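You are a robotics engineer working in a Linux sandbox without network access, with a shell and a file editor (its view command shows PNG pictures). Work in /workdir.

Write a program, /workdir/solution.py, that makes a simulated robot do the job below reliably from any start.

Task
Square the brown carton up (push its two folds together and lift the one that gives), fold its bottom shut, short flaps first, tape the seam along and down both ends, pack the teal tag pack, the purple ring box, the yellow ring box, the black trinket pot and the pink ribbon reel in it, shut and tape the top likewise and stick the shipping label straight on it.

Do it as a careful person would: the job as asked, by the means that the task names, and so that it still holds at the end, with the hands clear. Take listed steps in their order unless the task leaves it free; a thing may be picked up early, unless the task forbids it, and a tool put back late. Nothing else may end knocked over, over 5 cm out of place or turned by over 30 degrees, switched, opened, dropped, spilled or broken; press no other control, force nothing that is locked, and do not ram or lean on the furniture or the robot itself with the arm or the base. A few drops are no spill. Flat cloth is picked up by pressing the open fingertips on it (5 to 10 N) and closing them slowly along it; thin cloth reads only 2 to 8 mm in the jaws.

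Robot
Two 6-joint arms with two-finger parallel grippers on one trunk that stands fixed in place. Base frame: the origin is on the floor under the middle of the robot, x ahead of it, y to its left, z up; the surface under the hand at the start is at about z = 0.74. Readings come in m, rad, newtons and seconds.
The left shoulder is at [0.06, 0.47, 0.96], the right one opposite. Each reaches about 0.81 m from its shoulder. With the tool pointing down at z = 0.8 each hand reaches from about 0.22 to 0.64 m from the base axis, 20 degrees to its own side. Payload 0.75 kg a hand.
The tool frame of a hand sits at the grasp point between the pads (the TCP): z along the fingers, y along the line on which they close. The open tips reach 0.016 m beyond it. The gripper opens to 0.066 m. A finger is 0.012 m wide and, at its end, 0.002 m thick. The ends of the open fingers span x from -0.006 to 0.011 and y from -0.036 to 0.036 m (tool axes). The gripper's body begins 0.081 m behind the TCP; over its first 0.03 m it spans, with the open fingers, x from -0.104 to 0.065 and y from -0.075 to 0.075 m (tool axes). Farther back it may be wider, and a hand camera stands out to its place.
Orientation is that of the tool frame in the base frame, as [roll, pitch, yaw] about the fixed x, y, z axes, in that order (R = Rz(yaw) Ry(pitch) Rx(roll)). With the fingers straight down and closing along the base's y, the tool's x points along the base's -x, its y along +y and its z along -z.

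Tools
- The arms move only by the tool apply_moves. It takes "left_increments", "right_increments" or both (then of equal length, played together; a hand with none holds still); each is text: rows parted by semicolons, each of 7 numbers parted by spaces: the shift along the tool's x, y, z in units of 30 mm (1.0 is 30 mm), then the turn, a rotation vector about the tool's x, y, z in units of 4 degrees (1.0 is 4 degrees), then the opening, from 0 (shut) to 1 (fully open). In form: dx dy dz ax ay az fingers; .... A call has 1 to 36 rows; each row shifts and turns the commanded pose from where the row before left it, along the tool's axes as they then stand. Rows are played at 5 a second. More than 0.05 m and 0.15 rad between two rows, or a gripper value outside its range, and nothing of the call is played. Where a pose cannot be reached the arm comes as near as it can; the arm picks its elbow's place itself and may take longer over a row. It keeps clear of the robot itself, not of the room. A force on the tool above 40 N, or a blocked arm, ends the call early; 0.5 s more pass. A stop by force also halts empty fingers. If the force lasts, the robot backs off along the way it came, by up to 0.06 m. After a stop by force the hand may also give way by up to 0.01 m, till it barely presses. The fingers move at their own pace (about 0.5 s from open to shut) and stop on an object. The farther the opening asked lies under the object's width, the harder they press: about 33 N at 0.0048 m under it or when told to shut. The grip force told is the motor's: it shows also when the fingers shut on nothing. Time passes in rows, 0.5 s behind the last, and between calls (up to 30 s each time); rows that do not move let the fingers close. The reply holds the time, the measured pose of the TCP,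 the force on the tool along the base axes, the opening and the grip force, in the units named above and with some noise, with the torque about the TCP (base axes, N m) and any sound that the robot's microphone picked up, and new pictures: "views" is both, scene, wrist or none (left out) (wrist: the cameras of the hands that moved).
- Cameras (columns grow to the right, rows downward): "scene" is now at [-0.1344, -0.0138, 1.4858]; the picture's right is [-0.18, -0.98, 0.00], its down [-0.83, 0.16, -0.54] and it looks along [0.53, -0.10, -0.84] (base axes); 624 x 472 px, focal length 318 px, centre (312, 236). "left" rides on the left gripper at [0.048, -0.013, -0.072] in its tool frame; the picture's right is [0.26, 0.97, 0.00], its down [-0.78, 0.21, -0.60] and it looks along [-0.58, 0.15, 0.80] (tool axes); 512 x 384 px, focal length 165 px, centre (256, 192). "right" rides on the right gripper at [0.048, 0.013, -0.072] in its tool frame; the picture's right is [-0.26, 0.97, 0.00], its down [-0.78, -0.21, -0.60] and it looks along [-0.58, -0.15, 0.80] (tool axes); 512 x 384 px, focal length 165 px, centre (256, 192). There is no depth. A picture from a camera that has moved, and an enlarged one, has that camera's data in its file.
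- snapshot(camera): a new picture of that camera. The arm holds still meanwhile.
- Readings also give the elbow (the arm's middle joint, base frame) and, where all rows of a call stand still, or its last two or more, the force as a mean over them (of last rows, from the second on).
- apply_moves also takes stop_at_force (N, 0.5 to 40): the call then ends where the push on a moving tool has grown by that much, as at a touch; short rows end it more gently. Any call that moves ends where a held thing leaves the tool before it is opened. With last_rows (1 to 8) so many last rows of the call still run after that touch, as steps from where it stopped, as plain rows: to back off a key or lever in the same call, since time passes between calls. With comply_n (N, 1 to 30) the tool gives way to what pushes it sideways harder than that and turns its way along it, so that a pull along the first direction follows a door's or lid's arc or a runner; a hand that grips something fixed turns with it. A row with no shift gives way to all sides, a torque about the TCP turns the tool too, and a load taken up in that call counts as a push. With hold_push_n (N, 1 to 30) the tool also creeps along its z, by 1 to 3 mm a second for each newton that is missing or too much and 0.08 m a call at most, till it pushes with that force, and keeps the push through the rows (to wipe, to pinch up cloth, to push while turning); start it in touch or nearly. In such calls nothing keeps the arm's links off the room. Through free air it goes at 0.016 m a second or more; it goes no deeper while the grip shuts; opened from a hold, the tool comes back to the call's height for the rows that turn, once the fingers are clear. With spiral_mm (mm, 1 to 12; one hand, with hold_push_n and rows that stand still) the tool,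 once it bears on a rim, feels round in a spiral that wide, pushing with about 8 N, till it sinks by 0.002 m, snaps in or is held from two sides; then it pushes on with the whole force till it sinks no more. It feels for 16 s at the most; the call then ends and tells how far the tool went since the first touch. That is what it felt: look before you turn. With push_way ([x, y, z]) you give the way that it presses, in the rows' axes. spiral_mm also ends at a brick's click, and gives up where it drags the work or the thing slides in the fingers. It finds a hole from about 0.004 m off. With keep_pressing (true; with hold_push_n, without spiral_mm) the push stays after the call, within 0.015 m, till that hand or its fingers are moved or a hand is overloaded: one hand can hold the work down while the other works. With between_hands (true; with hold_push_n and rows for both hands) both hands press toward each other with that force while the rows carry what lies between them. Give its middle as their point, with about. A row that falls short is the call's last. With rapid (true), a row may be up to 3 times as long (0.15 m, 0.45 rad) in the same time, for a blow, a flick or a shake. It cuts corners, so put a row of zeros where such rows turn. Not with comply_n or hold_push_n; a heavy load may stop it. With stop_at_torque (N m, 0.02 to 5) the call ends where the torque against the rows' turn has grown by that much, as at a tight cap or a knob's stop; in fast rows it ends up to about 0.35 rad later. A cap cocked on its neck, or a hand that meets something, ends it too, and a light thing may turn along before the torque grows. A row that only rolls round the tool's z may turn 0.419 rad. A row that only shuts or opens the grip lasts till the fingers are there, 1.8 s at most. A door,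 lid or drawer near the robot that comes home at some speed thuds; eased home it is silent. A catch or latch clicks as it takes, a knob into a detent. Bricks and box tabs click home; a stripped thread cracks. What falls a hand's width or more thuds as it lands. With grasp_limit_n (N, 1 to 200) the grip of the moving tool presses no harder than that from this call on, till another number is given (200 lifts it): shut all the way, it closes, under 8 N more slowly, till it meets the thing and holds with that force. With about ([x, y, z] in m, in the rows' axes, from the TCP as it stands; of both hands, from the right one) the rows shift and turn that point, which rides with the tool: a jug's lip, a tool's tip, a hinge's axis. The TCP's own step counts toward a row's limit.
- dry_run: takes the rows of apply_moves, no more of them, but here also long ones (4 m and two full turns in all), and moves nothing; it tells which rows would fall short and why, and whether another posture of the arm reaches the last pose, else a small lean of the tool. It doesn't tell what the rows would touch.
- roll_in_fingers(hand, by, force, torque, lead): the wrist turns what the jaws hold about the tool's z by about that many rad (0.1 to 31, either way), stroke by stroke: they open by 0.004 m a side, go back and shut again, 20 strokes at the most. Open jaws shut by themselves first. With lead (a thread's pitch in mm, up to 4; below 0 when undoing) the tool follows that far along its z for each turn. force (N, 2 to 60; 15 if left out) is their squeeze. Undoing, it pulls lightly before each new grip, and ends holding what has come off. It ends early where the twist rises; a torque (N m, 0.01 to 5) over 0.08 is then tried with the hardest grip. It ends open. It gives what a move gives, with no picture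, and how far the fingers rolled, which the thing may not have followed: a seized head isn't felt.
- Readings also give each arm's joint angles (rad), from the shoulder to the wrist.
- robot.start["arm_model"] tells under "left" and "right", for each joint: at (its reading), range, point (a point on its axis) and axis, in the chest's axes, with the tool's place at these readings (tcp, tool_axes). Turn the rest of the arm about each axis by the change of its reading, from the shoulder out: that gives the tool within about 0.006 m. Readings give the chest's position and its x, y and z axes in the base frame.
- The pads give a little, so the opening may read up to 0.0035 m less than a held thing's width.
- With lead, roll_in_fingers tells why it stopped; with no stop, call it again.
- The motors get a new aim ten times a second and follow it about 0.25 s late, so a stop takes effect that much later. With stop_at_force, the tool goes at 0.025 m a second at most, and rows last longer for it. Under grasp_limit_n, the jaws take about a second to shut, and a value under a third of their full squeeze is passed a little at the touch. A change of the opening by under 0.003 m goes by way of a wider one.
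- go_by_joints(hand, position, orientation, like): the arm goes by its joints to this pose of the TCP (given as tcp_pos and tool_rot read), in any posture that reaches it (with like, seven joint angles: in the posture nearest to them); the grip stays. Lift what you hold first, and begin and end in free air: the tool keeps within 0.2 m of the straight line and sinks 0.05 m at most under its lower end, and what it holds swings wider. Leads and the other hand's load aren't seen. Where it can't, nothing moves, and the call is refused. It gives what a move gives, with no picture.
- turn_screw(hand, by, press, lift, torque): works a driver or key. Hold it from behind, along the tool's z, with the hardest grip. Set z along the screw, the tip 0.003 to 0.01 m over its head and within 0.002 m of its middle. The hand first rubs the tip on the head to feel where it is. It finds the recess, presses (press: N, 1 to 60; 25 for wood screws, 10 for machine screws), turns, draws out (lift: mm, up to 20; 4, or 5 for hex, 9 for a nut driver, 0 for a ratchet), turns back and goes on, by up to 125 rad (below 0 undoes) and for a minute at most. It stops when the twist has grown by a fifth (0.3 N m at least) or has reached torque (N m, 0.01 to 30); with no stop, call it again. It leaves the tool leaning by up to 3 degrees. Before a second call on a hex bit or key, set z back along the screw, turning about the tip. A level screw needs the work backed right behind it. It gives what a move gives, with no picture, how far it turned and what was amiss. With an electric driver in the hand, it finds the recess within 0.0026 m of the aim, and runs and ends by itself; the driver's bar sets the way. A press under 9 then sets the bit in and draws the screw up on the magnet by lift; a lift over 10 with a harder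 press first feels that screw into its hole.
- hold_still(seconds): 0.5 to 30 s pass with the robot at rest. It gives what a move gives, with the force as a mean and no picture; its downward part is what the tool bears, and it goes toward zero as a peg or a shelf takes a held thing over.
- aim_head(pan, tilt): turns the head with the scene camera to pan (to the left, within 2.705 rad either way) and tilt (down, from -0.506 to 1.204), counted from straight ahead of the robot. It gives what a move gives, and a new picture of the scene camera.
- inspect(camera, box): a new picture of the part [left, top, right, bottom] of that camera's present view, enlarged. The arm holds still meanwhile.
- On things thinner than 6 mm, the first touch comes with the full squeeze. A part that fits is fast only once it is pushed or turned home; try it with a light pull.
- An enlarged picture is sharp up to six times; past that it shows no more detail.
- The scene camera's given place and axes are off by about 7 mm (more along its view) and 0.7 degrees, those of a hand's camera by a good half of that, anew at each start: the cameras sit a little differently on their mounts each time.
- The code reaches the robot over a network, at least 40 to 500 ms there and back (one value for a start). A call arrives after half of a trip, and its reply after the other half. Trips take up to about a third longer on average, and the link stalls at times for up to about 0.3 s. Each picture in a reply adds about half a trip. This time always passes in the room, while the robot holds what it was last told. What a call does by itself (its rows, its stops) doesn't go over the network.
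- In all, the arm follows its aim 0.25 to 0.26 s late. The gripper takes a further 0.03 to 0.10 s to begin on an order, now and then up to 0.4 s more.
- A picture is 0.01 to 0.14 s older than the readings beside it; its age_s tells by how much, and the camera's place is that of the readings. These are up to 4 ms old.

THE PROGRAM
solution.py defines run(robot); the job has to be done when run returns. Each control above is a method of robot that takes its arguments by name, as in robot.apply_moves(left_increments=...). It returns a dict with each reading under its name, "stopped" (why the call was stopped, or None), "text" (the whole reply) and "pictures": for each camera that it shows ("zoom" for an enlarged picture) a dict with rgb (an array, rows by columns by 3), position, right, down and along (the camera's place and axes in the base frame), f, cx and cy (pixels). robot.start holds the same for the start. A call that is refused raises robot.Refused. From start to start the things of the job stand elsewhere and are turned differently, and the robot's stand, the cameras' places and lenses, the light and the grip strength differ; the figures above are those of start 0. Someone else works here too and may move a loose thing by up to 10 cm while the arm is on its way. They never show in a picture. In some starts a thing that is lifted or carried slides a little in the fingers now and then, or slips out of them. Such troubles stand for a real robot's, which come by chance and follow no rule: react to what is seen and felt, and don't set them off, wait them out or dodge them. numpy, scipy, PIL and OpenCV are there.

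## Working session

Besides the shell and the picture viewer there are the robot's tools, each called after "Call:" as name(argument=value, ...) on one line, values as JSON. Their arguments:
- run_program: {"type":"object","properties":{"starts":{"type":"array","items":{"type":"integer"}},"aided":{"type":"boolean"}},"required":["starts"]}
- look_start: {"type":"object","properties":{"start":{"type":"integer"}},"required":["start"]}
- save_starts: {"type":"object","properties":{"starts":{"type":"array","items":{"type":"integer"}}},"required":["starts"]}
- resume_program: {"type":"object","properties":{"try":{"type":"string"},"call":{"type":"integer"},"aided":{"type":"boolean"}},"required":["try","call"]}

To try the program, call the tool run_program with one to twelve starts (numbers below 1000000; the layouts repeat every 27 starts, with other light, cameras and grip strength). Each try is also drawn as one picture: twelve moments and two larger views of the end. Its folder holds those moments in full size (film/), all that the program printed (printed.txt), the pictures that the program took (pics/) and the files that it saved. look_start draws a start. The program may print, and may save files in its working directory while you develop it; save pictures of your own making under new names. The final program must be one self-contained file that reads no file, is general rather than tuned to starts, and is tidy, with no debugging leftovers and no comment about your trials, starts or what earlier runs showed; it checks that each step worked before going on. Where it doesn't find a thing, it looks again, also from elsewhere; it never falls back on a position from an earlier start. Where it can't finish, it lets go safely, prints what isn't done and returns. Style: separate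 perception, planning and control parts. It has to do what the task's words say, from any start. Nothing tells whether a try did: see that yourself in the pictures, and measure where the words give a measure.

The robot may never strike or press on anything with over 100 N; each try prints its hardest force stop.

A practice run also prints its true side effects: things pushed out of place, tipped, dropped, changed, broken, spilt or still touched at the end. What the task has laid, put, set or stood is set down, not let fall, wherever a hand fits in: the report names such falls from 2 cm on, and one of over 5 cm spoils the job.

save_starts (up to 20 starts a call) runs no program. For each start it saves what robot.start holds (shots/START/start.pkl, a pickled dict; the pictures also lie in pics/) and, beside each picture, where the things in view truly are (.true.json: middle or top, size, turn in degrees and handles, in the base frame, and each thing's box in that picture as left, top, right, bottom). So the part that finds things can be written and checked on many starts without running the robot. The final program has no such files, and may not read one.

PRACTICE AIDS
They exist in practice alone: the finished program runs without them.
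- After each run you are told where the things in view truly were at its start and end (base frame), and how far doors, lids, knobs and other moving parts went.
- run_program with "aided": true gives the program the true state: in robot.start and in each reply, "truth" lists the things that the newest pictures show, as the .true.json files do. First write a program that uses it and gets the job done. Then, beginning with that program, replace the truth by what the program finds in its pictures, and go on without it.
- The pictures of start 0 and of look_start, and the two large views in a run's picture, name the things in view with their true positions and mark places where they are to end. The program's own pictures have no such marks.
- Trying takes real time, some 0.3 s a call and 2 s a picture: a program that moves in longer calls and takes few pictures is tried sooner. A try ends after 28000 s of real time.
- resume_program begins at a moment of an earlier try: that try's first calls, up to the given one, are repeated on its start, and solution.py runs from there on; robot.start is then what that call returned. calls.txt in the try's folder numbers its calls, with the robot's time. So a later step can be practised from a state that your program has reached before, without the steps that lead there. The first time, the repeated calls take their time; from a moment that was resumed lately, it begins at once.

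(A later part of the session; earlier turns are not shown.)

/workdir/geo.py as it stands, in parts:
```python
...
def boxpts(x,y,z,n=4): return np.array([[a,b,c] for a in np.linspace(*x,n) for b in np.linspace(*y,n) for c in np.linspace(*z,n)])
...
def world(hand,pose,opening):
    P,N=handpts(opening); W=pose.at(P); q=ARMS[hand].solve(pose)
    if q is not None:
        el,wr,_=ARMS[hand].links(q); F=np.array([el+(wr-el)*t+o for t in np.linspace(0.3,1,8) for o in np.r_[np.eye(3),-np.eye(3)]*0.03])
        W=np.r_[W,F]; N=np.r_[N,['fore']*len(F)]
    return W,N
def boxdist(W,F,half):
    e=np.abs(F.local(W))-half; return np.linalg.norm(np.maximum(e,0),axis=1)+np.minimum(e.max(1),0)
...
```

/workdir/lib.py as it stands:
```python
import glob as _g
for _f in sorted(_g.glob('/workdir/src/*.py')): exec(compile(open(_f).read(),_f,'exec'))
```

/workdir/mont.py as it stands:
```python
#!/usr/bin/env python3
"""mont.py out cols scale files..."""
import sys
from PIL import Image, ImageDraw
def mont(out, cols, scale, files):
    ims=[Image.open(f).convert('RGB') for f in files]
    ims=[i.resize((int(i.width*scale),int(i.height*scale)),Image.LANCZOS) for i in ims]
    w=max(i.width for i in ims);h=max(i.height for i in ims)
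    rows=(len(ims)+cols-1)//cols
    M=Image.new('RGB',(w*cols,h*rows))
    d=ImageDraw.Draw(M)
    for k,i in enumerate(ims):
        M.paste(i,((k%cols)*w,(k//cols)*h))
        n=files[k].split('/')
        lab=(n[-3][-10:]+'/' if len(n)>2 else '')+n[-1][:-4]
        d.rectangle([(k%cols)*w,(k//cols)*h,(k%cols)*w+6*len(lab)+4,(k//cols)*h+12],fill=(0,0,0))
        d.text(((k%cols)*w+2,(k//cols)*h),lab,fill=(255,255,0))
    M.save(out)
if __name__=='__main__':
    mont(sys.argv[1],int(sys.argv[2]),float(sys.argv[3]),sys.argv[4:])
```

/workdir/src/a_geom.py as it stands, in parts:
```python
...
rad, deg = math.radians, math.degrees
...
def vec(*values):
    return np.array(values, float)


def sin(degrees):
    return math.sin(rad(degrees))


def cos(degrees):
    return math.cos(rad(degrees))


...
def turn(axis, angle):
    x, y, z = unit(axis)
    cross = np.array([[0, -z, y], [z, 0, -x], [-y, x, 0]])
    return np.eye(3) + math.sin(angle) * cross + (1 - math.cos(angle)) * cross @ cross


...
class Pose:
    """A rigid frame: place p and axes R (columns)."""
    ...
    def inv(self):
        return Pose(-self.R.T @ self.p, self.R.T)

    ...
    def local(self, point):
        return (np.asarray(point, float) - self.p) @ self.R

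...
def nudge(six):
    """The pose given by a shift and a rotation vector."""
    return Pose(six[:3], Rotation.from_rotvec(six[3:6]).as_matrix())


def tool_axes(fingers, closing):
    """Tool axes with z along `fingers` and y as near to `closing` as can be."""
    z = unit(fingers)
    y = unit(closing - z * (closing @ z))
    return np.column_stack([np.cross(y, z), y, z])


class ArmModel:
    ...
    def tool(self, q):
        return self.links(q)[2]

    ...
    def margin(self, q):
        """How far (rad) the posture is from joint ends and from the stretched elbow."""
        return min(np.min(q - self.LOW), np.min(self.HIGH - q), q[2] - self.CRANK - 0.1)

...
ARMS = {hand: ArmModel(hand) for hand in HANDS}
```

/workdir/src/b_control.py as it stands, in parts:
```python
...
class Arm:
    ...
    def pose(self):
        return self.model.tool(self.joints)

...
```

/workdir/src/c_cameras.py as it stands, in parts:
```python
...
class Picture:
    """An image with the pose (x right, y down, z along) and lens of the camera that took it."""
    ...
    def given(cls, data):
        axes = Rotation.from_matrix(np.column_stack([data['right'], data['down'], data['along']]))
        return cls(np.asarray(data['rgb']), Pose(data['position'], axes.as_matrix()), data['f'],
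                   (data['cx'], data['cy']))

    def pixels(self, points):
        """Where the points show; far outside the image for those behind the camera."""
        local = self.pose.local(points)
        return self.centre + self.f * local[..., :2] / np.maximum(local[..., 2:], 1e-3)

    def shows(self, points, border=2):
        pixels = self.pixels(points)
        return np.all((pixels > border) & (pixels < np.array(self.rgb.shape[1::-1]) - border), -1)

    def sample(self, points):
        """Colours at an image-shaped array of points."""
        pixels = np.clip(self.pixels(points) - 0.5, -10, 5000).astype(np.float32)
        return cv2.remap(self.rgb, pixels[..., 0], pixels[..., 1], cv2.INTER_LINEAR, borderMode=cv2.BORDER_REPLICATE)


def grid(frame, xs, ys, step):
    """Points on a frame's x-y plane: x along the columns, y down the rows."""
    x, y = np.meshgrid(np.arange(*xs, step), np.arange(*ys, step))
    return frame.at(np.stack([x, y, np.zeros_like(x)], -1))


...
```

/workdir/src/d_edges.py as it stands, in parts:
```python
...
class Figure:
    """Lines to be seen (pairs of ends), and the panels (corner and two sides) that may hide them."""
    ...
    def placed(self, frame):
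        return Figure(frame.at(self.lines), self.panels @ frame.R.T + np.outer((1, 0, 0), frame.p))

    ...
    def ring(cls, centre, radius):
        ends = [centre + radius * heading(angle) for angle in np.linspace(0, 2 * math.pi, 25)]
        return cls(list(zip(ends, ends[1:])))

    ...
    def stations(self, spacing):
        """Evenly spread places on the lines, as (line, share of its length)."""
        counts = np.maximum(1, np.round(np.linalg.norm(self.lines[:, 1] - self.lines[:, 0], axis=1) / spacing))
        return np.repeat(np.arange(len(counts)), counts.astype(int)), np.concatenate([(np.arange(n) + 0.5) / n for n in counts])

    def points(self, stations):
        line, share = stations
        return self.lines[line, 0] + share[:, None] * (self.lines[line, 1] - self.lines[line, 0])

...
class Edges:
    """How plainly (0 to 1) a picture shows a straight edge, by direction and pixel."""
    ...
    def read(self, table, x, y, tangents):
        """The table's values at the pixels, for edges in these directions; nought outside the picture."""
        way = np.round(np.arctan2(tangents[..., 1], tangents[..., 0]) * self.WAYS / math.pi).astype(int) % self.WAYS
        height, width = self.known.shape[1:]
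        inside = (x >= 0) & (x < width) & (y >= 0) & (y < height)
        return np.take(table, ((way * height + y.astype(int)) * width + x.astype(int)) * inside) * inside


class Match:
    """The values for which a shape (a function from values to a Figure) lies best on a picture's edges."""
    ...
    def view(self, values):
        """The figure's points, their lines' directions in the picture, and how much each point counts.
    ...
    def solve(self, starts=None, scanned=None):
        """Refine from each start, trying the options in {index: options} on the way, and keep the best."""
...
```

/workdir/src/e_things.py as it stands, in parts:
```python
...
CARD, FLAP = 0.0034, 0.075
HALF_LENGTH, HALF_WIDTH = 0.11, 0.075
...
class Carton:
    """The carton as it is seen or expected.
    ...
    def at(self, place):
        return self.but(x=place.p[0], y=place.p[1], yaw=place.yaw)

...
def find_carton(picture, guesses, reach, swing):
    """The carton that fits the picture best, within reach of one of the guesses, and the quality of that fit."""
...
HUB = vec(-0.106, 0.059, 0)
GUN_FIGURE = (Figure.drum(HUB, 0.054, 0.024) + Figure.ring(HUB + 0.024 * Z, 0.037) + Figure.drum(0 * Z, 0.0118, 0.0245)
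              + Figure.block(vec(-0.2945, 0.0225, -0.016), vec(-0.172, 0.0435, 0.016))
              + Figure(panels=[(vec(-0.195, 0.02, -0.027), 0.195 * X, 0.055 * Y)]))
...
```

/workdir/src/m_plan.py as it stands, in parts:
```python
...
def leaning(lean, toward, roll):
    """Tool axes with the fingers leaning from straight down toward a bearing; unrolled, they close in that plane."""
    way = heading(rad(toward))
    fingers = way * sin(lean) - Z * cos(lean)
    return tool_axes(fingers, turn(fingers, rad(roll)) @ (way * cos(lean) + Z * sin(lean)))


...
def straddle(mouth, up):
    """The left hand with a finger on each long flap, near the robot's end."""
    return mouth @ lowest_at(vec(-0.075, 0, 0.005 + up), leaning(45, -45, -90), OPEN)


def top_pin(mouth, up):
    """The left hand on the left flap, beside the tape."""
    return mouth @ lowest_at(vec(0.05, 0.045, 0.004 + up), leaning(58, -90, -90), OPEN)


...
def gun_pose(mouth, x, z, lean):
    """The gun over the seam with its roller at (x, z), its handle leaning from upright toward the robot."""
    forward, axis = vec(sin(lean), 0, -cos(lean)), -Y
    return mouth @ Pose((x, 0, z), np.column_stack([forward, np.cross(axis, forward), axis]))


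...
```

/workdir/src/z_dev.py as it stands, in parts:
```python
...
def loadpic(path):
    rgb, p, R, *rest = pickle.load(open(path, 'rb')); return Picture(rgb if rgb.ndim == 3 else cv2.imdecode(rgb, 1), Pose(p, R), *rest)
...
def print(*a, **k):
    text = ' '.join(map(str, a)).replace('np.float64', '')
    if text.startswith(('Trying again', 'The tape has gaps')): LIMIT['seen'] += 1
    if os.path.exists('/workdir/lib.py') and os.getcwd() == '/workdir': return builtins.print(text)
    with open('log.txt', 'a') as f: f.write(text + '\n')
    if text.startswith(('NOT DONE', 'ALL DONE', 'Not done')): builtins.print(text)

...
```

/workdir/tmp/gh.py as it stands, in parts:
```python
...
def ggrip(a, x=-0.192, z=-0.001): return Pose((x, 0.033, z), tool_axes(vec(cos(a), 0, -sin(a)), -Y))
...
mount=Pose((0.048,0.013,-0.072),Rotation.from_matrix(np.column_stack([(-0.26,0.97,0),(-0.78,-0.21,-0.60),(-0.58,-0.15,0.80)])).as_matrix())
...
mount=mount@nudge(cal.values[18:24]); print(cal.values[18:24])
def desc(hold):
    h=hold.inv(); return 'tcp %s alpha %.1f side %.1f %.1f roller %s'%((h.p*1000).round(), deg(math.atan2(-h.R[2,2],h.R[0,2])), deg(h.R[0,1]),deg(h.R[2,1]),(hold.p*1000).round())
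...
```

View /workdir/tmp/m.png

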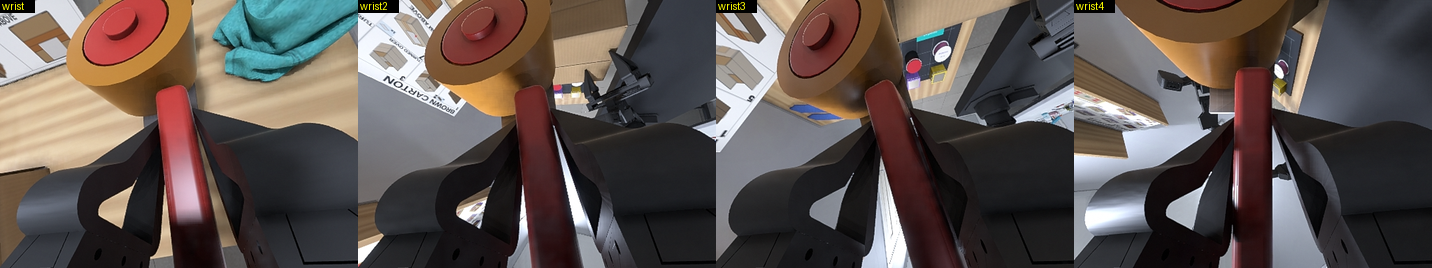

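```bash
cd /workdir && cat py; sed -i 's/^st=ck(.*); cal/ck=lambda n: unplain(pickle.load(open("runs\/%s.pkl"%n,"rb")))\nst=ck("078_start2\/ck_0245roll"); cal/' tmp/gh.py; python3 tmp/gh.py; python3 mont.py tmp/m.png 4 0.7 tmp/wrist.png tmp/wrist2.png tmp/wrist3.png tmp/wrist4.png
```

```text
#!/bin/bash
# py : run stdin as python with the library loaded
cd /workdir; (echo "import sys; sys.path.insert(0,'/workdir'); from lib import *
def ck(p): return unplain(pickle.load(open('/workdir/runs/'+p+'.pkl','rb')))"; cat) > tmp/_py$$.py; python3 tmp/_py$$.py; rm tmp/_py$$.py
{"position": [0.0719, -0.1732, 0.9877], "right": [-0.6431, 0.2912, -0.7082], "down": [-0.6434, 0.2962, 0.706], "along": [0.4154, 0.9097, -0.0032], "f": 165.0, "cx": 256.0, "cy": 192.0, "age_s": 0.044}
[-0.001  -0.0018  0.0048  0.0007 -0.0033 -0.0082]
wrist 0.59 tcp [-193.   33.   -1.] alpha 35.9 side -1.5 -0.3 roller [115.  28. 156.] 1.0
wrist2 0.58 tcp [-193.   33.   -2.] alpha 35.8 side -1.2 -0.4 roller [115.  29. 156.] 0.8
wrist3 0.4 tcp [-190.   33.    4.] alpha 38.5 side -7.7 -1.0 roller [117.   7. 154.] 0.9
wrist4 0.29 tcp [-193.   32.    3.] alpha 30.2 side 7.5 3.6 roller [ 88.  57. 165.] 0.6
```

View /workdir/tmp/m.png

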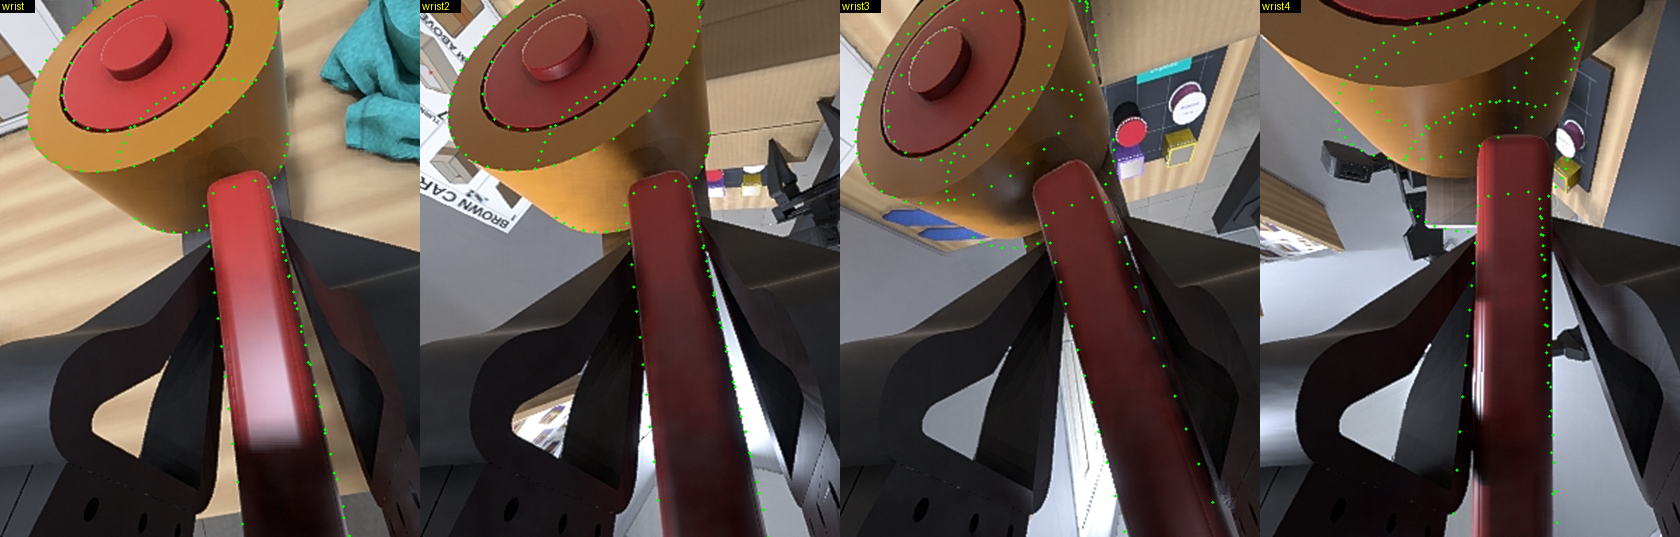

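```bash
cd /workdir && cat > tmp/gh2.py <<'EOF'
import sys; sys.path.insert(0,'/workdir/tmp')
from gh import *
def face(kr=0.0135,kz=0.030,front=-0.169,hz=0.013,w=0.0105,ri=0.0375):
    ends=[vec(-0.225,0.033-w,hz),vec(front,0.033-w,hz),vec(front,0.033+w,hz),vec(-0.225,0.033+w,hz)]
    return Figure.ring(HUB+0.024*Z,0.054)+Figure.ring(HUB+0.024*Z,ri)+Figure.ring(HUB+kz*Z,kr)+Figure(list(zip(ends,ends[1:])))
def fit(pic,tool,hold,F):
    def slipped(values): return Pose(R=hold.R) @ nudge(values) @ Pose(-hold.inv().p)
    m=Match(Edges(pic),lambda v: F.placed(tool@slipped(v)),np.zeros(6),(0.008,0.002,0.005,0.08,0.15,0.12))
    trials=[vec(x,0,0,0,a,b) for x in (-0.006,0,0.006,0.012) for a in np.arange(-0.1,0.35,0.04) for b in np.arange(-0.2,0.21,0.04)]
    trials.sort(key=m.rough)
    m.solve(trials[-5:])
    return m,slipped(m.values)
def draw(pic,m,n):
    im=cv2.resize(pic.rgb,None,fx=2,fy=2,interpolation=cv2.INTER_CUBIC); pts,tg,w=m.view(m.values)
    for p,k in zip(pic.pixels(pts)*2,w):
        if k>0 and abs(p).max()<3000: cv2.circle(im,(int(p[0]),int(p[1])),2,(0,255,0),-1)
    cv2.imwrite('tmp/%s.png'%n,im[:600,150:750,::-1])
if __name__=='__main__':
  for n in ('wrist','wrist2','wrist3','wrist4'):
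    pic=loadpic('runs/078_start2/%s.pic'%n); tool=pic.pose@mount.inv(); t=time.time()
    m,h=fit(pic,tool,ggrip(36).inv(),face())
    print(n,round(m.quality,2),desc(h),round(time.time()-t,1),m.values); draw(pic,m,n)
EOF
python3 tmp/gh2.py; python3 mont.py tmp/m.png 4 0.7 tmp/wrist.png tmp/wrist2.png tmp/wrist3.png tmp/wrist4.png
```

```text
{"position": [0.0719, -0.1732, 0.9877], "right": [-0.6431, 0.2912, -0.7082], "down": [-0.6434, 0.2962, 0.706], "along": [0.4154, 0.9097, -0.0032], "f": 165.0, "cx": 256.0, "cy": 192.0, "age_s": 0.044}
[-0.001  -0.0018  0.0048  0.0007 -0.0033 -0.0082]
wrist 0.61 tcp [-192.   33.   -2.] alpha 35.6 side -1.2 -0.8 roller [114.  29. 155.] 0.6 [ 0.0003 -0.      0.0011 -0.0132  0.0073  0.0204]
wrist2 0.64 tcp [-192.   33.   -2.] alpha 35.4 side -1.2 -0.5 roller [114.  29. 156.] 0.6 [ 0.0003 -0.0005  0.0014 -0.0093  0.0099  0.0217]
wrist3 0.38 tcp [-189.   32.    3.] alpha 37.6 side -7.1 -0.4 roller [114.   9. 154.] 0.5 [-0.0029  0.0005 -0.004  -0.0087 -0.0247  0.1234]
wrist4 0.28 tcp [-185.   33.    3.] alpha 22.0 side 4.7 -0.8 roller [ 66.  48. 169.] 0.5 [-0.0077  0.0008 -0.0023 -0.024   0.2441 -0.0802]
```

View /workdir/tmp/m.png

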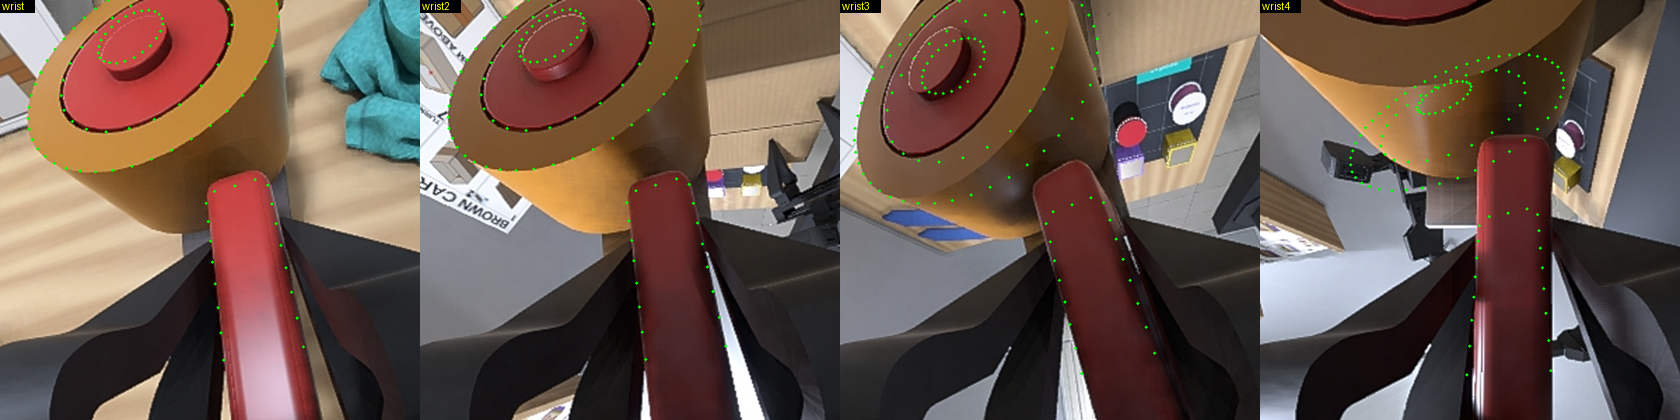

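```bash
cd /workdir && python3 - <<'EOF'
s=open('tmp/gh2.py').read()
s=s.replace("kr=0.0135,kz=0.030,front=-0.169,hz=0.013","kr=0.013,kz=0.029,front=-0.167,hz=0.015")
s=s.replace("trials=[vec(x,0,0,0,a,b) for x in (-0.006,0,0.006,0.012) for a in np.arange(-0.1,0.35,0.04) for b in np.arange(-0.2,0.21,0.04)]",
"trials=[vec(x,0,0,-k*b,a,b) for x in (-0.005,0,0.005,0.01) for a in np.arange(-0.32,0.1,0.04) for b in np.arange(-0.2,0.21,0.04) for k in (0,0.5,1)]").replace("(0.008,0.002,0.005,0.08,0.15,0.12)","(0.008,0.002,0.005,0.12,0.15,0.12)")
open('tmp/gh2.py','w').write(s)
EOF
python3 tmp/gh2.py | tail -4; python3 mont.py tmp/m.png 4 0.7 tmp/wrist.png tmp/wrist2.png tmp/wrist3.png tmp/wrist4.png
```

```text
wrist 0.64 tcp [-193.   33.   -2.] alpha 35.7 side -1.6 -0.7 roller [115.  28. 156.] 1.1 [ 0.0007 -0.0005  0.0008 -0.0115  0.0063  0.028 ]
wrist2 0.65 tcp [-193.   34.   -2.] alpha 35.6 side -1.4 -0.5 roller [114.  29. 156.] 1.3 [ 0.0007 -0.0006  0.0009 -0.0085  0.0078  0.0236]
wrist3 0.65 tcp [-197.   35.   -2.] alpha 39.3 side -10.2 -7.9 roller [129.  -2. 153.] 1.1 [ 0.0053 -0.0005  0.0014 -0.1439 -0.0519  0.1758]
wrist4 0.33 tcp [-200.   32.    1.] alpha 38.6 side 9.3 5.7 roller [114.  64. 155.] 1.5 [ 0.0079  0.0001 -0.0021  0.1029 -0.0391 -0.1621]
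```

View /workdir/tmp/m.png

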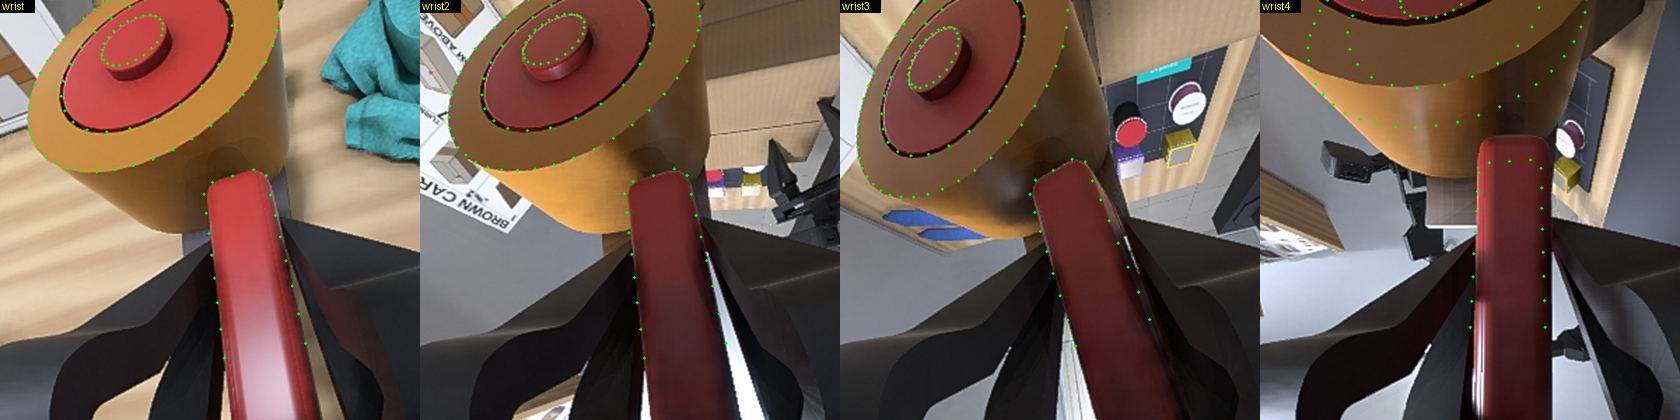

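```bash
cd /workdir && ls runs/060_start7/pics | tail -12; ls runs/061_start7/pics | tail -12; grep -n -i "rip\|snap" runs/060_start7/printed.txt runs/060_start7/log.txt 2>/dev/null | cut -c1-170 | head -40
```

```text
366_zoom.json
366_zoom.png
383_zoom.json
383_zoom.png
387_zoom.json
387_zoom.png
390_left.json
390_left.png
388_zoom.json
388_zoom.png
435_zoom.json
435_zoom.png
runs/060_start7/printed.txt:3:0.126 -0.004 270 (-9 0) [ 0.121  0.006 -0.001] [ 0.125  0.006 -0.002] F [ 5. -1. -7.] 21.9 [0.375, -0.102, 0.901] 176.0 heard: rip, rip
runs/060_start7/printed.txt:7:0.095 0.015 272 (0 -8) [ 0.095 -0.     0.015] [0.095 0.002 0.015] F [3. 2. 2.] 21.7 [0.376, -0.101, 0.901] 176.0 heard: rip
runs/060_start7/printed.txt:9:0.030 0.015 280 (-2 -8) [ 0.031 -0.001  0.016] [ 0.031 -0.003  0.015] F [6. 2. 2.] 21.7 [0.376, -0.101, 0.901] 176.0 heard: rip, rip
runs/060_start7/printed.txt:10:0.010 0.015 290 (-2 -8) [ 0.01  -0.001  0.016] [ 0.01  -0.003  0.015] F [3. 3. 1.] 21.7 [0.375, -0.106, 0.901] 176.0 heard: rip
runs/060_start7/printed.txt:13:-0.080 0.015 314 (-2 -8) [-0.076 -0.001  0.016] [-0.076 -0.004  0.013] F [ 1.  1. -2.] 21.7 [0.375, -0.108, 0.901] 176.0 heard: snap, rip
runs/060_start7/printed.txt:14:-0.125 0.015 318 (-2 -8) [-0.126 -0.002  0.007] [-0.123 -0.005  0.005] F [ 1.  0. -2.] 21.7 [0.375, -0.108, 0.901] 176.0 heard: rip
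runs/060_start7/printed.txt:17:-0.126 -0.003 327 (7 0) [-0.121  0.    -0.001] [-0.128 -0.004 -0.012] F [-8.  4. -4.] 22.4 [0.375, -0.108, 0.901] 176.0 heard: rip
runs/060_start7/printed.txt:18:-0.125 -0.025 327 (7 -1) [-0.119 -0.003 -0.026] [-0.129 -0.009 -0.038] F [-6.  2. -2.] 22.8 [0.375, -0.108, 0.901] 176.0 heard: rip
runs/060_start7/printed.txt:23:-0.125 -0.048 312 (4 0) [-0.116 -0.001 -0.046] [-0.129 -0.012 -0.056] F [-3.  0. -8.] 23.0 [0.375, -0.108, 0.901] 176.0 heard: snap
```

```bash
cd /workdir && cat runs/060_start7/printed.txt | cut -c1-150 | head -26; python3 mont.py tmp/m.png 2 1.0 runs/060_start7/pics/387_zoom.png runs/061_start7/pics/388_zoom.png
```

```text
0.126 -0.050 270 (0 0) [ 0.131  0.001 -0.051] [ 0.128  0.004 -0.049] F [ 8.  3. -4.] 21.9 [0.376, -0.102, 0.901] 176.0
0.126 -0.050 270 (-9 0) [ 0.124  0.007 -0.048] [ 0.124  0.012 -0.049] F [12.  3. -4.] 22.0 [0.376, -0.102, 0.901] 176.0
0.126 -0.004 270 (-9 0) [ 0.121  0.006 -0.001] [ 0.125  0.006 -0.002] F [ 5. -1. -7.] 21.9 [0.375, -0.102, 0.901] 176.0 heard: rip, rip
0.128 0.000 270 (0 0) [ 0.132 -0.002  0.006] [0.132 0.    0.006] F [-3. -2. -4.] 21.7 [0.376, -0.101, 0.901] 176.0
0.126 0.026 272 (0 0) [0.127 0.    0.027] [0.126 0.005 0.026] F [ 2.  1. -7.] 21.7 [0.376, -0.101, 0.901] 176.0
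0.095 0.026 272 (0 0) [0.098 0.002 0.028] [0.096 0.005 0.027] F [ 8.  4. -2.] 21.7 [0.376, -0.101, 0.901] 176.0
0.095 0.015 272 (0 -8) [ 0.095 -0.     0.015] [0.095 0.002 0.015] F [3. 2. 2.] 21.7 [0.376, -0.101, 0.901] 176.0 heard: rip
0.112 0.015 272 (0 -8) [ 0.11  -0.002  0.014] [0.109 0.002 0.014] F [-6. -2. -1.] 21.7 [0.376, -0.101, 0.901] 176.0
0.030 0.015 280 (-2 -8) [ 0.031 -0.001  0.016] [ 0.031 -0.003  0.015] F [6. 2. 2.] 21.7 [0.376, -0.101, 0.901] 176.0 heard: rip, rip
0.010 0.015 290 (-2 -8) [ 0.01  -0.001  0.016] [ 0.01  -0.003  0.015] F [3. 3. 1.] 21.7 [0.375, -0.106, 0.901] 176.0 heard: rip
0.005 0.015 325 (0 -7) [ 0.009 -0.003  0.016] [ 0.012 -0.004  0.015] F [0. 0. 1.] 21.7 [0.375, -0.108, 0.901] 176.0
-0.045 0.015 320 (-2 -8) [-0.042  0.     0.017] [-0.04  -0.002  0.015] F [ 1. -1. -3.] 21.7 [0.375, -0.108, 0.901] 176.0
-0.080 0.015 314 (-2 -8) [-0.076 -0.001  0.016] [-0.076 -0.004  0.013] F [ 1.  1. -2.] 21.7 [0.375, -0.108, 0.901] 176.0 heard: snap, rip
-0.125 0.015 318 (-2 -8) [-0.126 -0.002  0.007] [-0.123 -0.005  0.005] F [ 1.  0. -2.] 21.7 [0.375, -0.108, 0.901] 176.0 heard: rip
-0.135 0.008 322 (-2 -4) [-0.134  0.001  0.003] [-0.133 -0.003 -0.   ] F [ 1.  0. -2.] 21.7 [0.375, -0.108, 0.901] 176.0
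-0.130 -0.003 327 (0 0) [-0.129  0.002 -0.002] [-0.127 -0.002 -0.005] F [-0.  0. -1.] 21.7 [0.375, -0.108, 0.901] 176.0
-0.126 -0.003 327 (7 0) [-0.121  0.    -0.001] [-0.128 -0.004 -0.012] F [-8.  4. -4.] 22.4 [0.375, -0.108, 0.901] 176.0 heard: rip
-0.125 -0.025 327 (7 -1) [-0.119 -0.003 -0.026] [-0.129 -0.009 -0.038] F [-6.  2. -2.] 22.8 [0.375, -0.108, 0.901] 176.0 heard: rip
-0.125 -0.048 327 (7 -1) [-0.117 -0.003 -0.048] [-0.127 -0.012 -0.06 ] F [-6.  1. -1.] 22.9 [0.375, -0.108, 0.901] 176.0
CHECKPOINT low call 311 t 378.4
-0.125 -0.048 318 (4 0) [-0.115 -0.002 -0.046] [-0.129 -0.01  -0.058] F [-3.  0. -8.] 23.0 [0.375, -0.108, 0.901] 176.0
[ 95. -12. 142.  72. -37.  74.]
-0.125 -0.048 312 (4 0) [-0.116 -0.001 -0.046] [-0.129 -0.012 -0.056] F [-3.  0. -8.] 23.0 [0.375, -0.108, 0.901] 176.0 heard: snap
[ 89. -16. 140.  76. -27.  70.]
-0.125 -0.048 307 (4 0) [-0.117 -0.001 -0.045] [-0.132 -0.009 -0.054] F [-3.  1. -6.] 23.0 [0.375, -0.108, 0.901] 176.0
[ 84. -17. 138.  82. -20.  65.]
```

View /workdir/tmp/m.png

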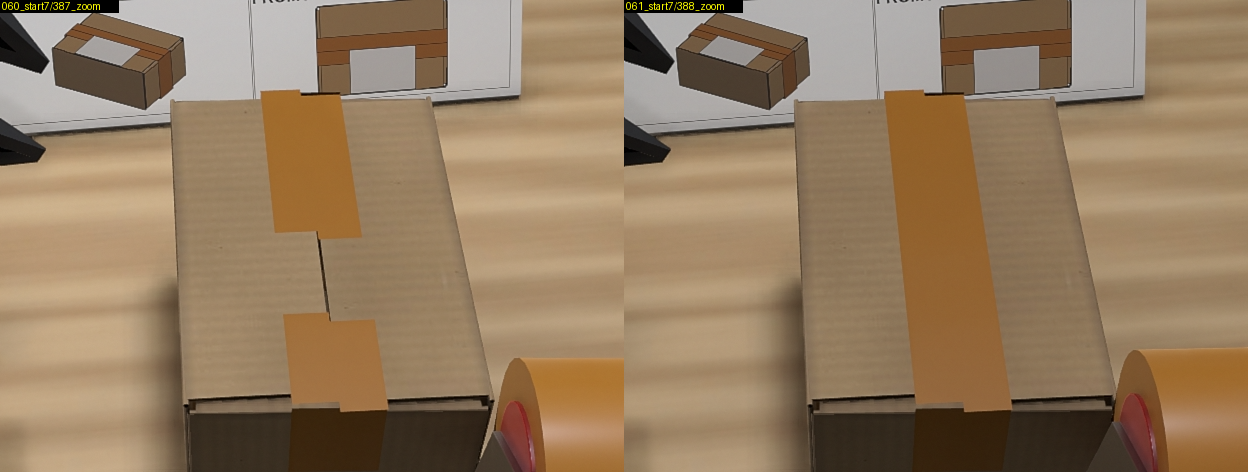

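```bash
cd /workdir && ./py <<'EOF'
import json
def load(f):
    j=json.load(open(f.replace('.png','.json'))); j['rgb']=cv2.imread(f)[...,::-1].copy(); return Picture.given(j)
for pic,g in ((load('runs/060_start7/pics/387_zoom.png'),Carton('upended',.372,-.105,0,90,90,95,90,95)),(loadpic('runs/078_start2/far.pic'),Carton('upended',.365,-.095,0,90,90,95,90,95))):
    c,q=find_carton(pic,[g],0.03,0.15); M=c.mouth
    top=grid(M@Pose((0,0,CARD+0.001)),(-0.12,0.121),(-0.06,0.061),0.001)
    rgb=pic.sample(top).astype(float)+5; b=np.log(rgb[...,2]/rgb[...,0]); base=np.median(b[np.r_[0:15,106:121]])
    for rows in (slice(45,55),slice(66,76)):
        t=(b[rows].mean(0)<base-0.25); print(q,np.round(c.values,3),np.flatnonzero(np.diff(t.astype(int)))-120, (b[rows].mean(0)-base)[::20].round(2))
    wall=grid(M@Pose((-HALF_LENGTH-CARD/2,0,0),turn(Y,rad(90))),(0,0.09),(-0.06,0.061),0.001)
    rgb=pic.sample(wall).astype(float)+5; b=np.log(rgb[...,2]/rgb[...,0]); print((b[50:70].mean(0)-np.median(b[:15],0))[::4].round(2), pic.shows(wall)[60,::4].sum()*4)
EOF
ls runs/058_start7/pics | tail
```

```text
0.5433923577408185 [ 0.378 -0.115 -0.042 87.035 89.889 92.528 94.715 95.   ] [-118 -117  -61   -5  111] [-0.82 -0.42 -0.47 -0.08 -0.01 -0.   -0.67 -0.68 -0.73 -0.74 -0.75 -0.79  0.35]
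0.5433923577408185 [ 0.378 -0.115 -0.042 87.035 89.889 92.528 94.715 95.   ] [-115 -111  -55    2  115] [-0.85 -0.41 -0.45 -0.53  0.    0.01  0.01 -0.69 -0.7  -0.74 -0.76 -0.8   0.39]
[-0.28 -0.64 -0.9  -0.69 -0.67 -0.66 -0.65 -0.62 -0.61 -0.64 -0.62 -0.63 -0.6  -0.59 -0.62 -0.26 -0.11 -0.12 -0.12 -0.13 -0.12 -0.13 -0.13] 60
0.6695376355766268 [ 0.365 -0.098 -0.006 87.828 89.629 95.    87.706 95.   ] [-111 -110   92  112] [-0.06  0.    0.01  0.   -0.   -0.   -0.   -0.01  0.01  0.    0.   -0.79 -0.02]
0.6695376355766268 [ 0.365 -0.098 -0.006 87.828 89.629 95.    87.706 95.   ] [-107 -106   96  115] [-0.07  0.02  0.01  0.01  0.    0.01  0.01 -0.01  0.01 -0.    0.   -0.78 -0.04]
[ 0.01 -0.19 -0.   -0.02  0.    0.   -0.   -0.02 -0.02 -0.01 -0.    0.01 -0.02 -0.02 -0.01 -0.02 -0.02  0.    0.01 -0.01  0.01  0.02  0.03] 92
356_zoom.json
356_zoom.png
371_zoom.json
371_zoom.png
379_zoom.json
379_zoom.png
382_zoom.json
382_zoom.png
383_left.json
383_left.png
```

```bash
cd /workdir && ./py <<'EOF'
import json
def load(f):
    j=json.load(open(f.replace('.png','.json'))); j['rgb']=cv2.imread(f)[...,::-1].copy(); return Picture.given(j)
import glob
for f in ['runs/058_start7/pics/382_zoom.png','runs/058_start7/pics/379_zoom.png']:
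    pic=load(f)
    c,q=find_carton(pic,[Carton('upended',.375,-.11,0,90,90,95,90,95)],0.03,0.15); M=c.mouth
    wall=grid(M@Pose((-HALF_LENGTH-CARD/2,0,0),turn(Y,rad(90))),(0,0.09),(-0.06,0.061),0.001)
    rgb=pic.sample(wall).astype(float)+5; b=np.log(rgb[...,2]/rgb[...,0]); print(q,(b[50:70].mean(0)-np.median(b[:15],0))[::3].round(1), pic.shows(wall)[60].sum())
EOF
python3 mont.py tmp/m.png 3 0.8 runs/058_start7/pics/382_zoom.png runs/058_start7/pics/383_left.png runs/061_start7/pics/435_zoom.png
```

```text
0.5460075805137931 [-0.5 -0.6 -0.9 -0.7 -0.7 -0.7 -0.7 -0.7 -0.7 -0.7 -0.6 -0.6 -0.6 -0.6 -0.6 -0.7 -0.6 -0.6 -0.6 -0.6 -0.6 -0.6 -0.6 -0.6 -0.6 -0.7 -0.7 -0.6 -0.7 -0.7] 57
0.5481448360644315 [-0.6 -0.7 -0.9 -0.7 -0.7 -0.7 -0.7 -0.7 -0.7 -0.7 -0.7 -0.7 -0.7 -0.6 -0.7 -0.7 -0.6 -0.6 -0.6 -0.6 -0.1  0.   0.   0.   0.   0.   0.   0.   0.1  0. ] 90
```

View /workdir/tmp/m.png

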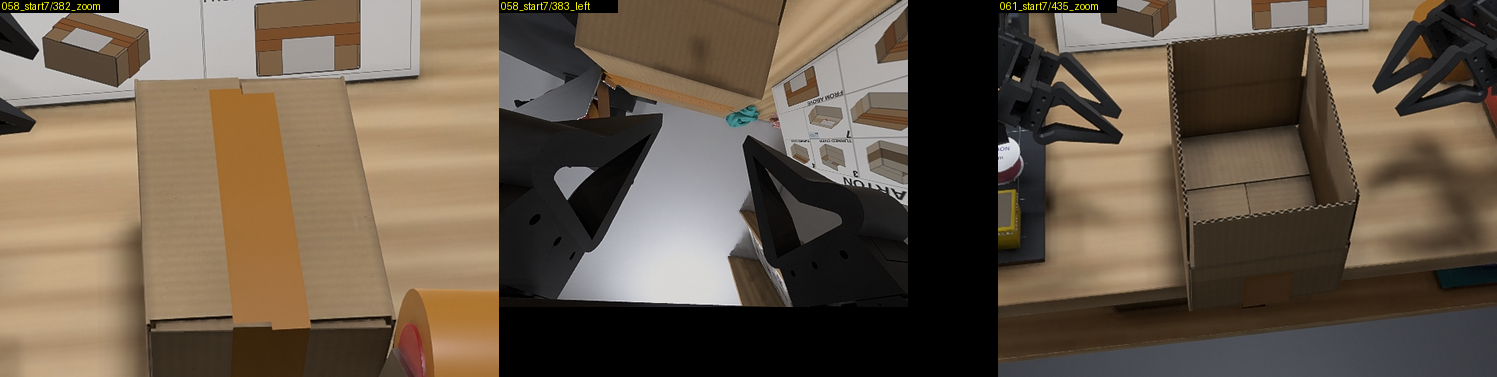

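```bash
cd /workdir
./py <<'EOF'
import geo
def grip(a,x=-0.192,z=-0.002): return Pose((x,0.033,z),tool_axes(vec(cos(a),0,-sin(a)),-Y))
A=ARMS['right']; hold=grip(36).inv()
gp=GUN_FIGURE.points(GUN_FIGURE.stations(0.008)); gp=np.r_[gp,geo.boxpts((-.195,0),(.02,.075),(-.027,-.027),8)]
for stance,cx,cy in (('upended',.365,-.095),('upright',.385,-.095)):
    M=Carton(stance,cx,cy,0).mouth; print(stance)
    for x,z,l in ((.145,.025,20),(.14,-.02,12),(.138,-.046,5),(.1245,-.046,3),(.1245,-.009,5),(.129,-.006,10),(.127,.024,17),(.1,.024,17),(.1,.0155,16),(.07,.0155,18),(.04,.0155,21),(.01,.0155,26),(-.02,.0155,32),(-.05,.0155,38),(-.08,.0155,44),(-.105,.0155,50),(-.133,-.008,60),(-.1245,-.05,60),(-.1245,-.05,36),(-.16,-.04,50)):
        G=gun_pose(M,x,z,l); P=G@hold.inv(); q=A.solve(P); W,N=geo.world('right',P,0.021); W=np.r_[W,G.at(gp)]
        out=[]
        for L in (straddle(M,0),straddle(M,0.05),top_pin(M,0),top_pin(M,0.07)):
            WL,_=geo.world('left',L,0.066); out.append(round(spatial.cKDTree(WL).query(W)[0].min()*1000))
        print('  ',x,z,l,None if q is None else (np.degrees(q).round().astype(int).tolist(),round(float(A.margin(q)),2)),'plate',round(geo.boxdist(W,*geo.PLATE).min()*1000),out)
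# view of the far wall
mount=Pose((0.048,0.013,-0.072),Rotation.from_matrix(np.column_stack([(-0.26,0.97,0),(-0.78,-0.21,-0.60),(-0.58,-0.15,0.80)])).as_matrix())
for stance,cx,cy in (('upended',.365,-.095),('upright',.385,-.095),('upright',.385,-.13)):
    M=Carton(stance,cx,cy,0).mouth
    for lean,toward,roll in ((30,90,90),(30,90,0),(20,45,0),(20,45,-90),(20,45,180),(20,45,90)):
        R=leaning(lean,toward,roll); cam=M.at(0.19,-0.11,0.08); P=Pose(cam-R@mount.p,R)
        pic=Picture(np.zeros((384,512,3)),P@mount,165,(256,192))
        q=A.solve(P); W,N=geo.world('right',P,0.066)
        print(stance,lean,toward,roll,None if q is None else (np.degrees(q).round().astype(int).tolist(),round(float(A.margin(q)),2)),pic.pixels(M.at(np.array([(.112,0,0),(.112,0,-.058),(.112,.07,-.03),(.112,-.07,-.03)]))).round().astype(int).tolist(),'maxx',W[:,0].max().round(2),'tcp',M.local(P.p).round(2))
EOF
```

```text
upended
   0.145 0.025 20 ([36, 18, 64, 21, 63, -64], 0.82) plate 334 [112, 80, 49, 40]
   0.14 -0.02 12 ([33, 25, 59, 26, 68, -65], 0.73) plate 319 [114, 97, 52, 39]
   0.138 -0.046 5 ([30, 34, 48, 29, 76, -63], 0.55) plate 314 [133, 126, 53, 53]
   0.1245 -0.046 3 ([30, 34, 49, 30, 77, -62], 0.56) plate 301 [130, 121, 46, 44]
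   0.1245 -0.009 5 ([31, 33, 44, 28, 81, -60], 0.47) plate 306 [137, 117, 36, 38]
   0.129 -0.006 10 ([33, 26, 54, 26, 73, -62], 0.65) plate 311 [122, 99, 39, 34]
   0.127 0.024 17 ([36, 18, 63, 22, 66, -63], 0.8) plate 317 [112, 78, 33, 33]
   0.1 0.024 17 ([38, 13, 70, 21, 63, -61], 0.93) plate 291 [96, 61, 14, 21]
   0.1 0.0155 16 ([37, 14, 70, 22, 63, -62], 0.93) plate 288 [94, 59, 14, 17]
   0.07 0.0155 18 ([41, 7, 80, 19, 58, -60], 1.05) plate 260 [72, 37, 13, 12]
   0.04 0.0155 21 ([46, 0, 90, 15, 52, -56], 1.17) plate 232 [45, 14, 17, 12]
   0.01 0.0155 26 ([54, -7, 100, 5, 44, -47], 1.26) plate 204 [9, 4, 14, 12]
   -0.02 0.0155 32 ([64, -13, 109, -12, 39, -30], 1.11) plate 177 [1, 2, 20, 16]
   -0.05 0.0155 38 ([76, -17, 115, -33, 39, -8], 0.99) plate 151 [1, 2, 33, 23]
   -0.08 0.0155 44 ([89, -17, 120, -52, 45, 12], 0.9) plate 127 [2, 2, 49, 45]
   -0.105 0.0155 50 ([101, -15, 123, -64, 53, 26], 0.85) plate 108 [0, 4, 71, 73]
   -0.133 -0.008 60 ([114, -5, 128, -77, 65, 45], 0.77) plate 72 [2, 4, 101, 112]
   -0.1245 -0.05 60 ([113, 0, 132, -82, 62, 55], 0.69) plate 55 [5, 5, 99, 119]
   -0.1245 -0.05 36 ([90, -15, 126, -49, 39, 19], 0.81) plate 55 [2, 4, 81, 100]
   -0.16 -0.04 50 ([112, -8, 127, -69, 58, 44], 0.78) plate 30 [4, 9, 122, 139]
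upright
   0.145 0.025 20 ([34, 20, 73, 24, 53, -71], 0.81) plate 329 [112, 80, 49, 40]
   0.14 -0.02 12 ([31, 29, 66, 29, 59, -72], 0.66) plate 327 [114, 97, 52, 39]
   0.138 -0.046 5 ([29, 38, 55, 31, 67, -70], 0.5) plate 333 [133, 126, 53, 53]
   0.1245 -0.046 3 ([29, 38, 55, 32, 68, -69], 0.5) plate 320 [130, 121, 46, 44]
   0.1245 -0.009 5 ([30, 35, 53, 30, 71, -67], 0.56) plate 320 [137, 117, 36, 38]
   0.129 -0.006 10 ([31, 29, 63, 29, 63, -69], 0.66) plate 324 [122, 99, 39, 34]
   0.127 0.024 17 ([34, 20, 72, 25, 56, -70], 0.81) plate 323 [112, 78, 33, 33]
   0.1 0.024 17 ([36, 16, 79, 25, 53, -69], 0.89) plate 296 [96, 61, 14, 21]
   0.1 0.0155 16 ([36, 17, 79, 26, 53, -69], 0.87) plate 296 [94, 59, 14, 17]
   0.07 0.0155 18 ([39, 11, 89, 24, 47, -68], 0.99) plate 266 [72, 37, 13, 12]
   0.04 0.0155 21 ([44, 4, 98, 20, 40, -64], 1.1) plate 236 [45, 14, 17, 12]
   0.01 0.0155 26 ([51, -3, 109, 10, 32, -54], 1.11) plate 206 [9, 4, 14, 12]
   -0.02 0.0155 32 ([61, -9, 118, -12, 25, -31], 0.94) plate 173 [1, 2, 20, 16]
   -0.05 0.0155 38 ([72, -12, 125, -44, 25, 3], 0.82) plate 140 [1, 2, 33, 23]
   -0.08 0.0155 44 ([85, -12, 130, -67, 34, 29], 0.73) plate 110 [2, 2, 49, 45]
   -0.105 0.0155 50 ([97, -9, 133, -77, 44, 43], 0.69) plate 89 [0, 4, 71, 73]
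   -0.133 -0.008 60 ([111, 4, 135, -87, 60, 62], 0.65) plate 44 [2, 4, 101, 112]
   -0.1245 -0.05 60 ([109, 11, 137, -94, 59, 73], 0.61) plate 5 [5, 5, 99, 119]
   -0.1245 -0.05 36 ([86, -8, 134, -69, 27, 40], 0.66) plate 45 [2, 4, 81, 100]
   -0.16 -0.04 50 ([108, 0, 135, -82, 51, 62], 0.65) plate 20 [4, 9, 122, 139]
upended 30 90 90 ([18, 36, 73, 32, 65, 96], 0.55) [[70, -17], [156, 61], [91, -87], [156, 139]] maxx 0.62 tcp [ 0.18 -0.12 -0.01]
upended 30 90 0 ([19, 53, 38, 29, 80, 16], 0.25) [[374, -331], [265, -117], [400, -168], [125, -217]] maxx 0.72 tcp [ 0.24 -0.09  0.01]
upended 20 45 0 ([21, 38, 63, 9, 60, 63], 0.51) [[-6402, -24759], [-8, -604], [-2745, -36776], [-114, -291]] maxx 0.67 tcp [ 0.23 -0.14  0.01]
upended 20 45 -90 ([27, 50, 38, 6, 73, -19], 0.31) [[745, -125], [523, -94], [584, 29], [657, -571]] maxx 0.69 tcp [ 0.25 -0.07  0.03]
upended 20 45 180 ([32, 36, 65, 5, 59, -105], 0.54) [[302, 252], [309, 206], [270, 247], [375, 185]] maxx 0.6 tcp [ 0.18 -0.05  0.02]
upended 20 45 90 ([27, 28, 83, 8, 50, 157], 0.15) [[24, 161], [117, 153], [-13, 102], [170, 205]] maxx 0.58 tcp [ 0.17 -0.12 -0.  ]
upright 30 90 90 ([18, 45, 70, 34, 60, 92], 0.38) [[70, -17], [156, 61], [91, -87], [156, 139]] maxx 0.64 tcp [ 0.18 -0.12 -0.01]
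upright 30 90 0 ([19, 63, 31, 29, 77, 14], 0.06) [[374, -331], [265, -117], [400, -168], [125, -217]] maxx 0.74 tcp [ 0.24 -0.09  0.01]
upright 20 45 0 ([21, 47, 61, 10, 54, 61], 0.36) [[-6402, -24759], [-8, -604], [-2745, -36776], [-114, -291]] maxx 0.69 tcp [ 0.23 -0.14  0.01]
upright 20 45 -90 ([26, 58, 36, 7, 67, -21], 0.16) [[745, -125], [523, -94], [584, 29], [657, -571]] maxx 0.71 tcp [ 0.25 -0.07  0.03]
upright 20 45 180 ([31, 44, 65, 6, 52, -107], 0.4) [[302, 252], [309, 206], [270, 247], [375, 185]] maxx 0.62 tcp [ 0.18 -0.05  0.02]
upright 20 45 90 ([26, 37, 82, 10, 42, 154], 0.21) [[24, 161], [117, 153], [-13, 102], [170, 205]] maxx 0.6 tcp [ 0.17 -0.12 -0.  ]
upright 30 90 90 ([14, 44, 73, 34, 60, 87], 0.41) [[70, -17], [156, 61], [91, -87], [156, 139]] maxx 0.64 tcp [ 0.18 -0.12 -0.01]
upright 30 90 0 ([15, 59, 40, 30, 75, 9], 0.14) [[374, -331], [265, -117], [400, -168], [125, -217]] maxx 0.74 tcp [ 0.24 -0.09  0.01]
upright 20 45 0 ([17, 44, 66, 12, 52, 56], 0.4) [[-6402, -24759], [-8, -604], [-2745, -36776], [-114, -291]] maxx 0.69 tcp [ 0.23 -0.14  0.01]
upright 20 45 -90 ([23, 52, 47, 8, 63, -25], 0.26) [[745, -125], [523, -94], [584, 29], [657, -571]] maxx 0.71 tcp [ 0.25 -0.07  0.03]
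upright 20 45 180 ([28, 40, 71, 8, 49, -111], 0.46) [[302, 252], [309, 206], [270, 247], [375, 185]] maxx 0.62 tcp [ 0.18 -0.05  0.02]
upright 20 45 90 ([22, 35, 86, 12, 41, 149], 0.3) [[24, 161], [117, 153], [-13, 102], [170, 205]] maxx 0.6 tcp [ 0.17 -0.12 -0.  ]
```

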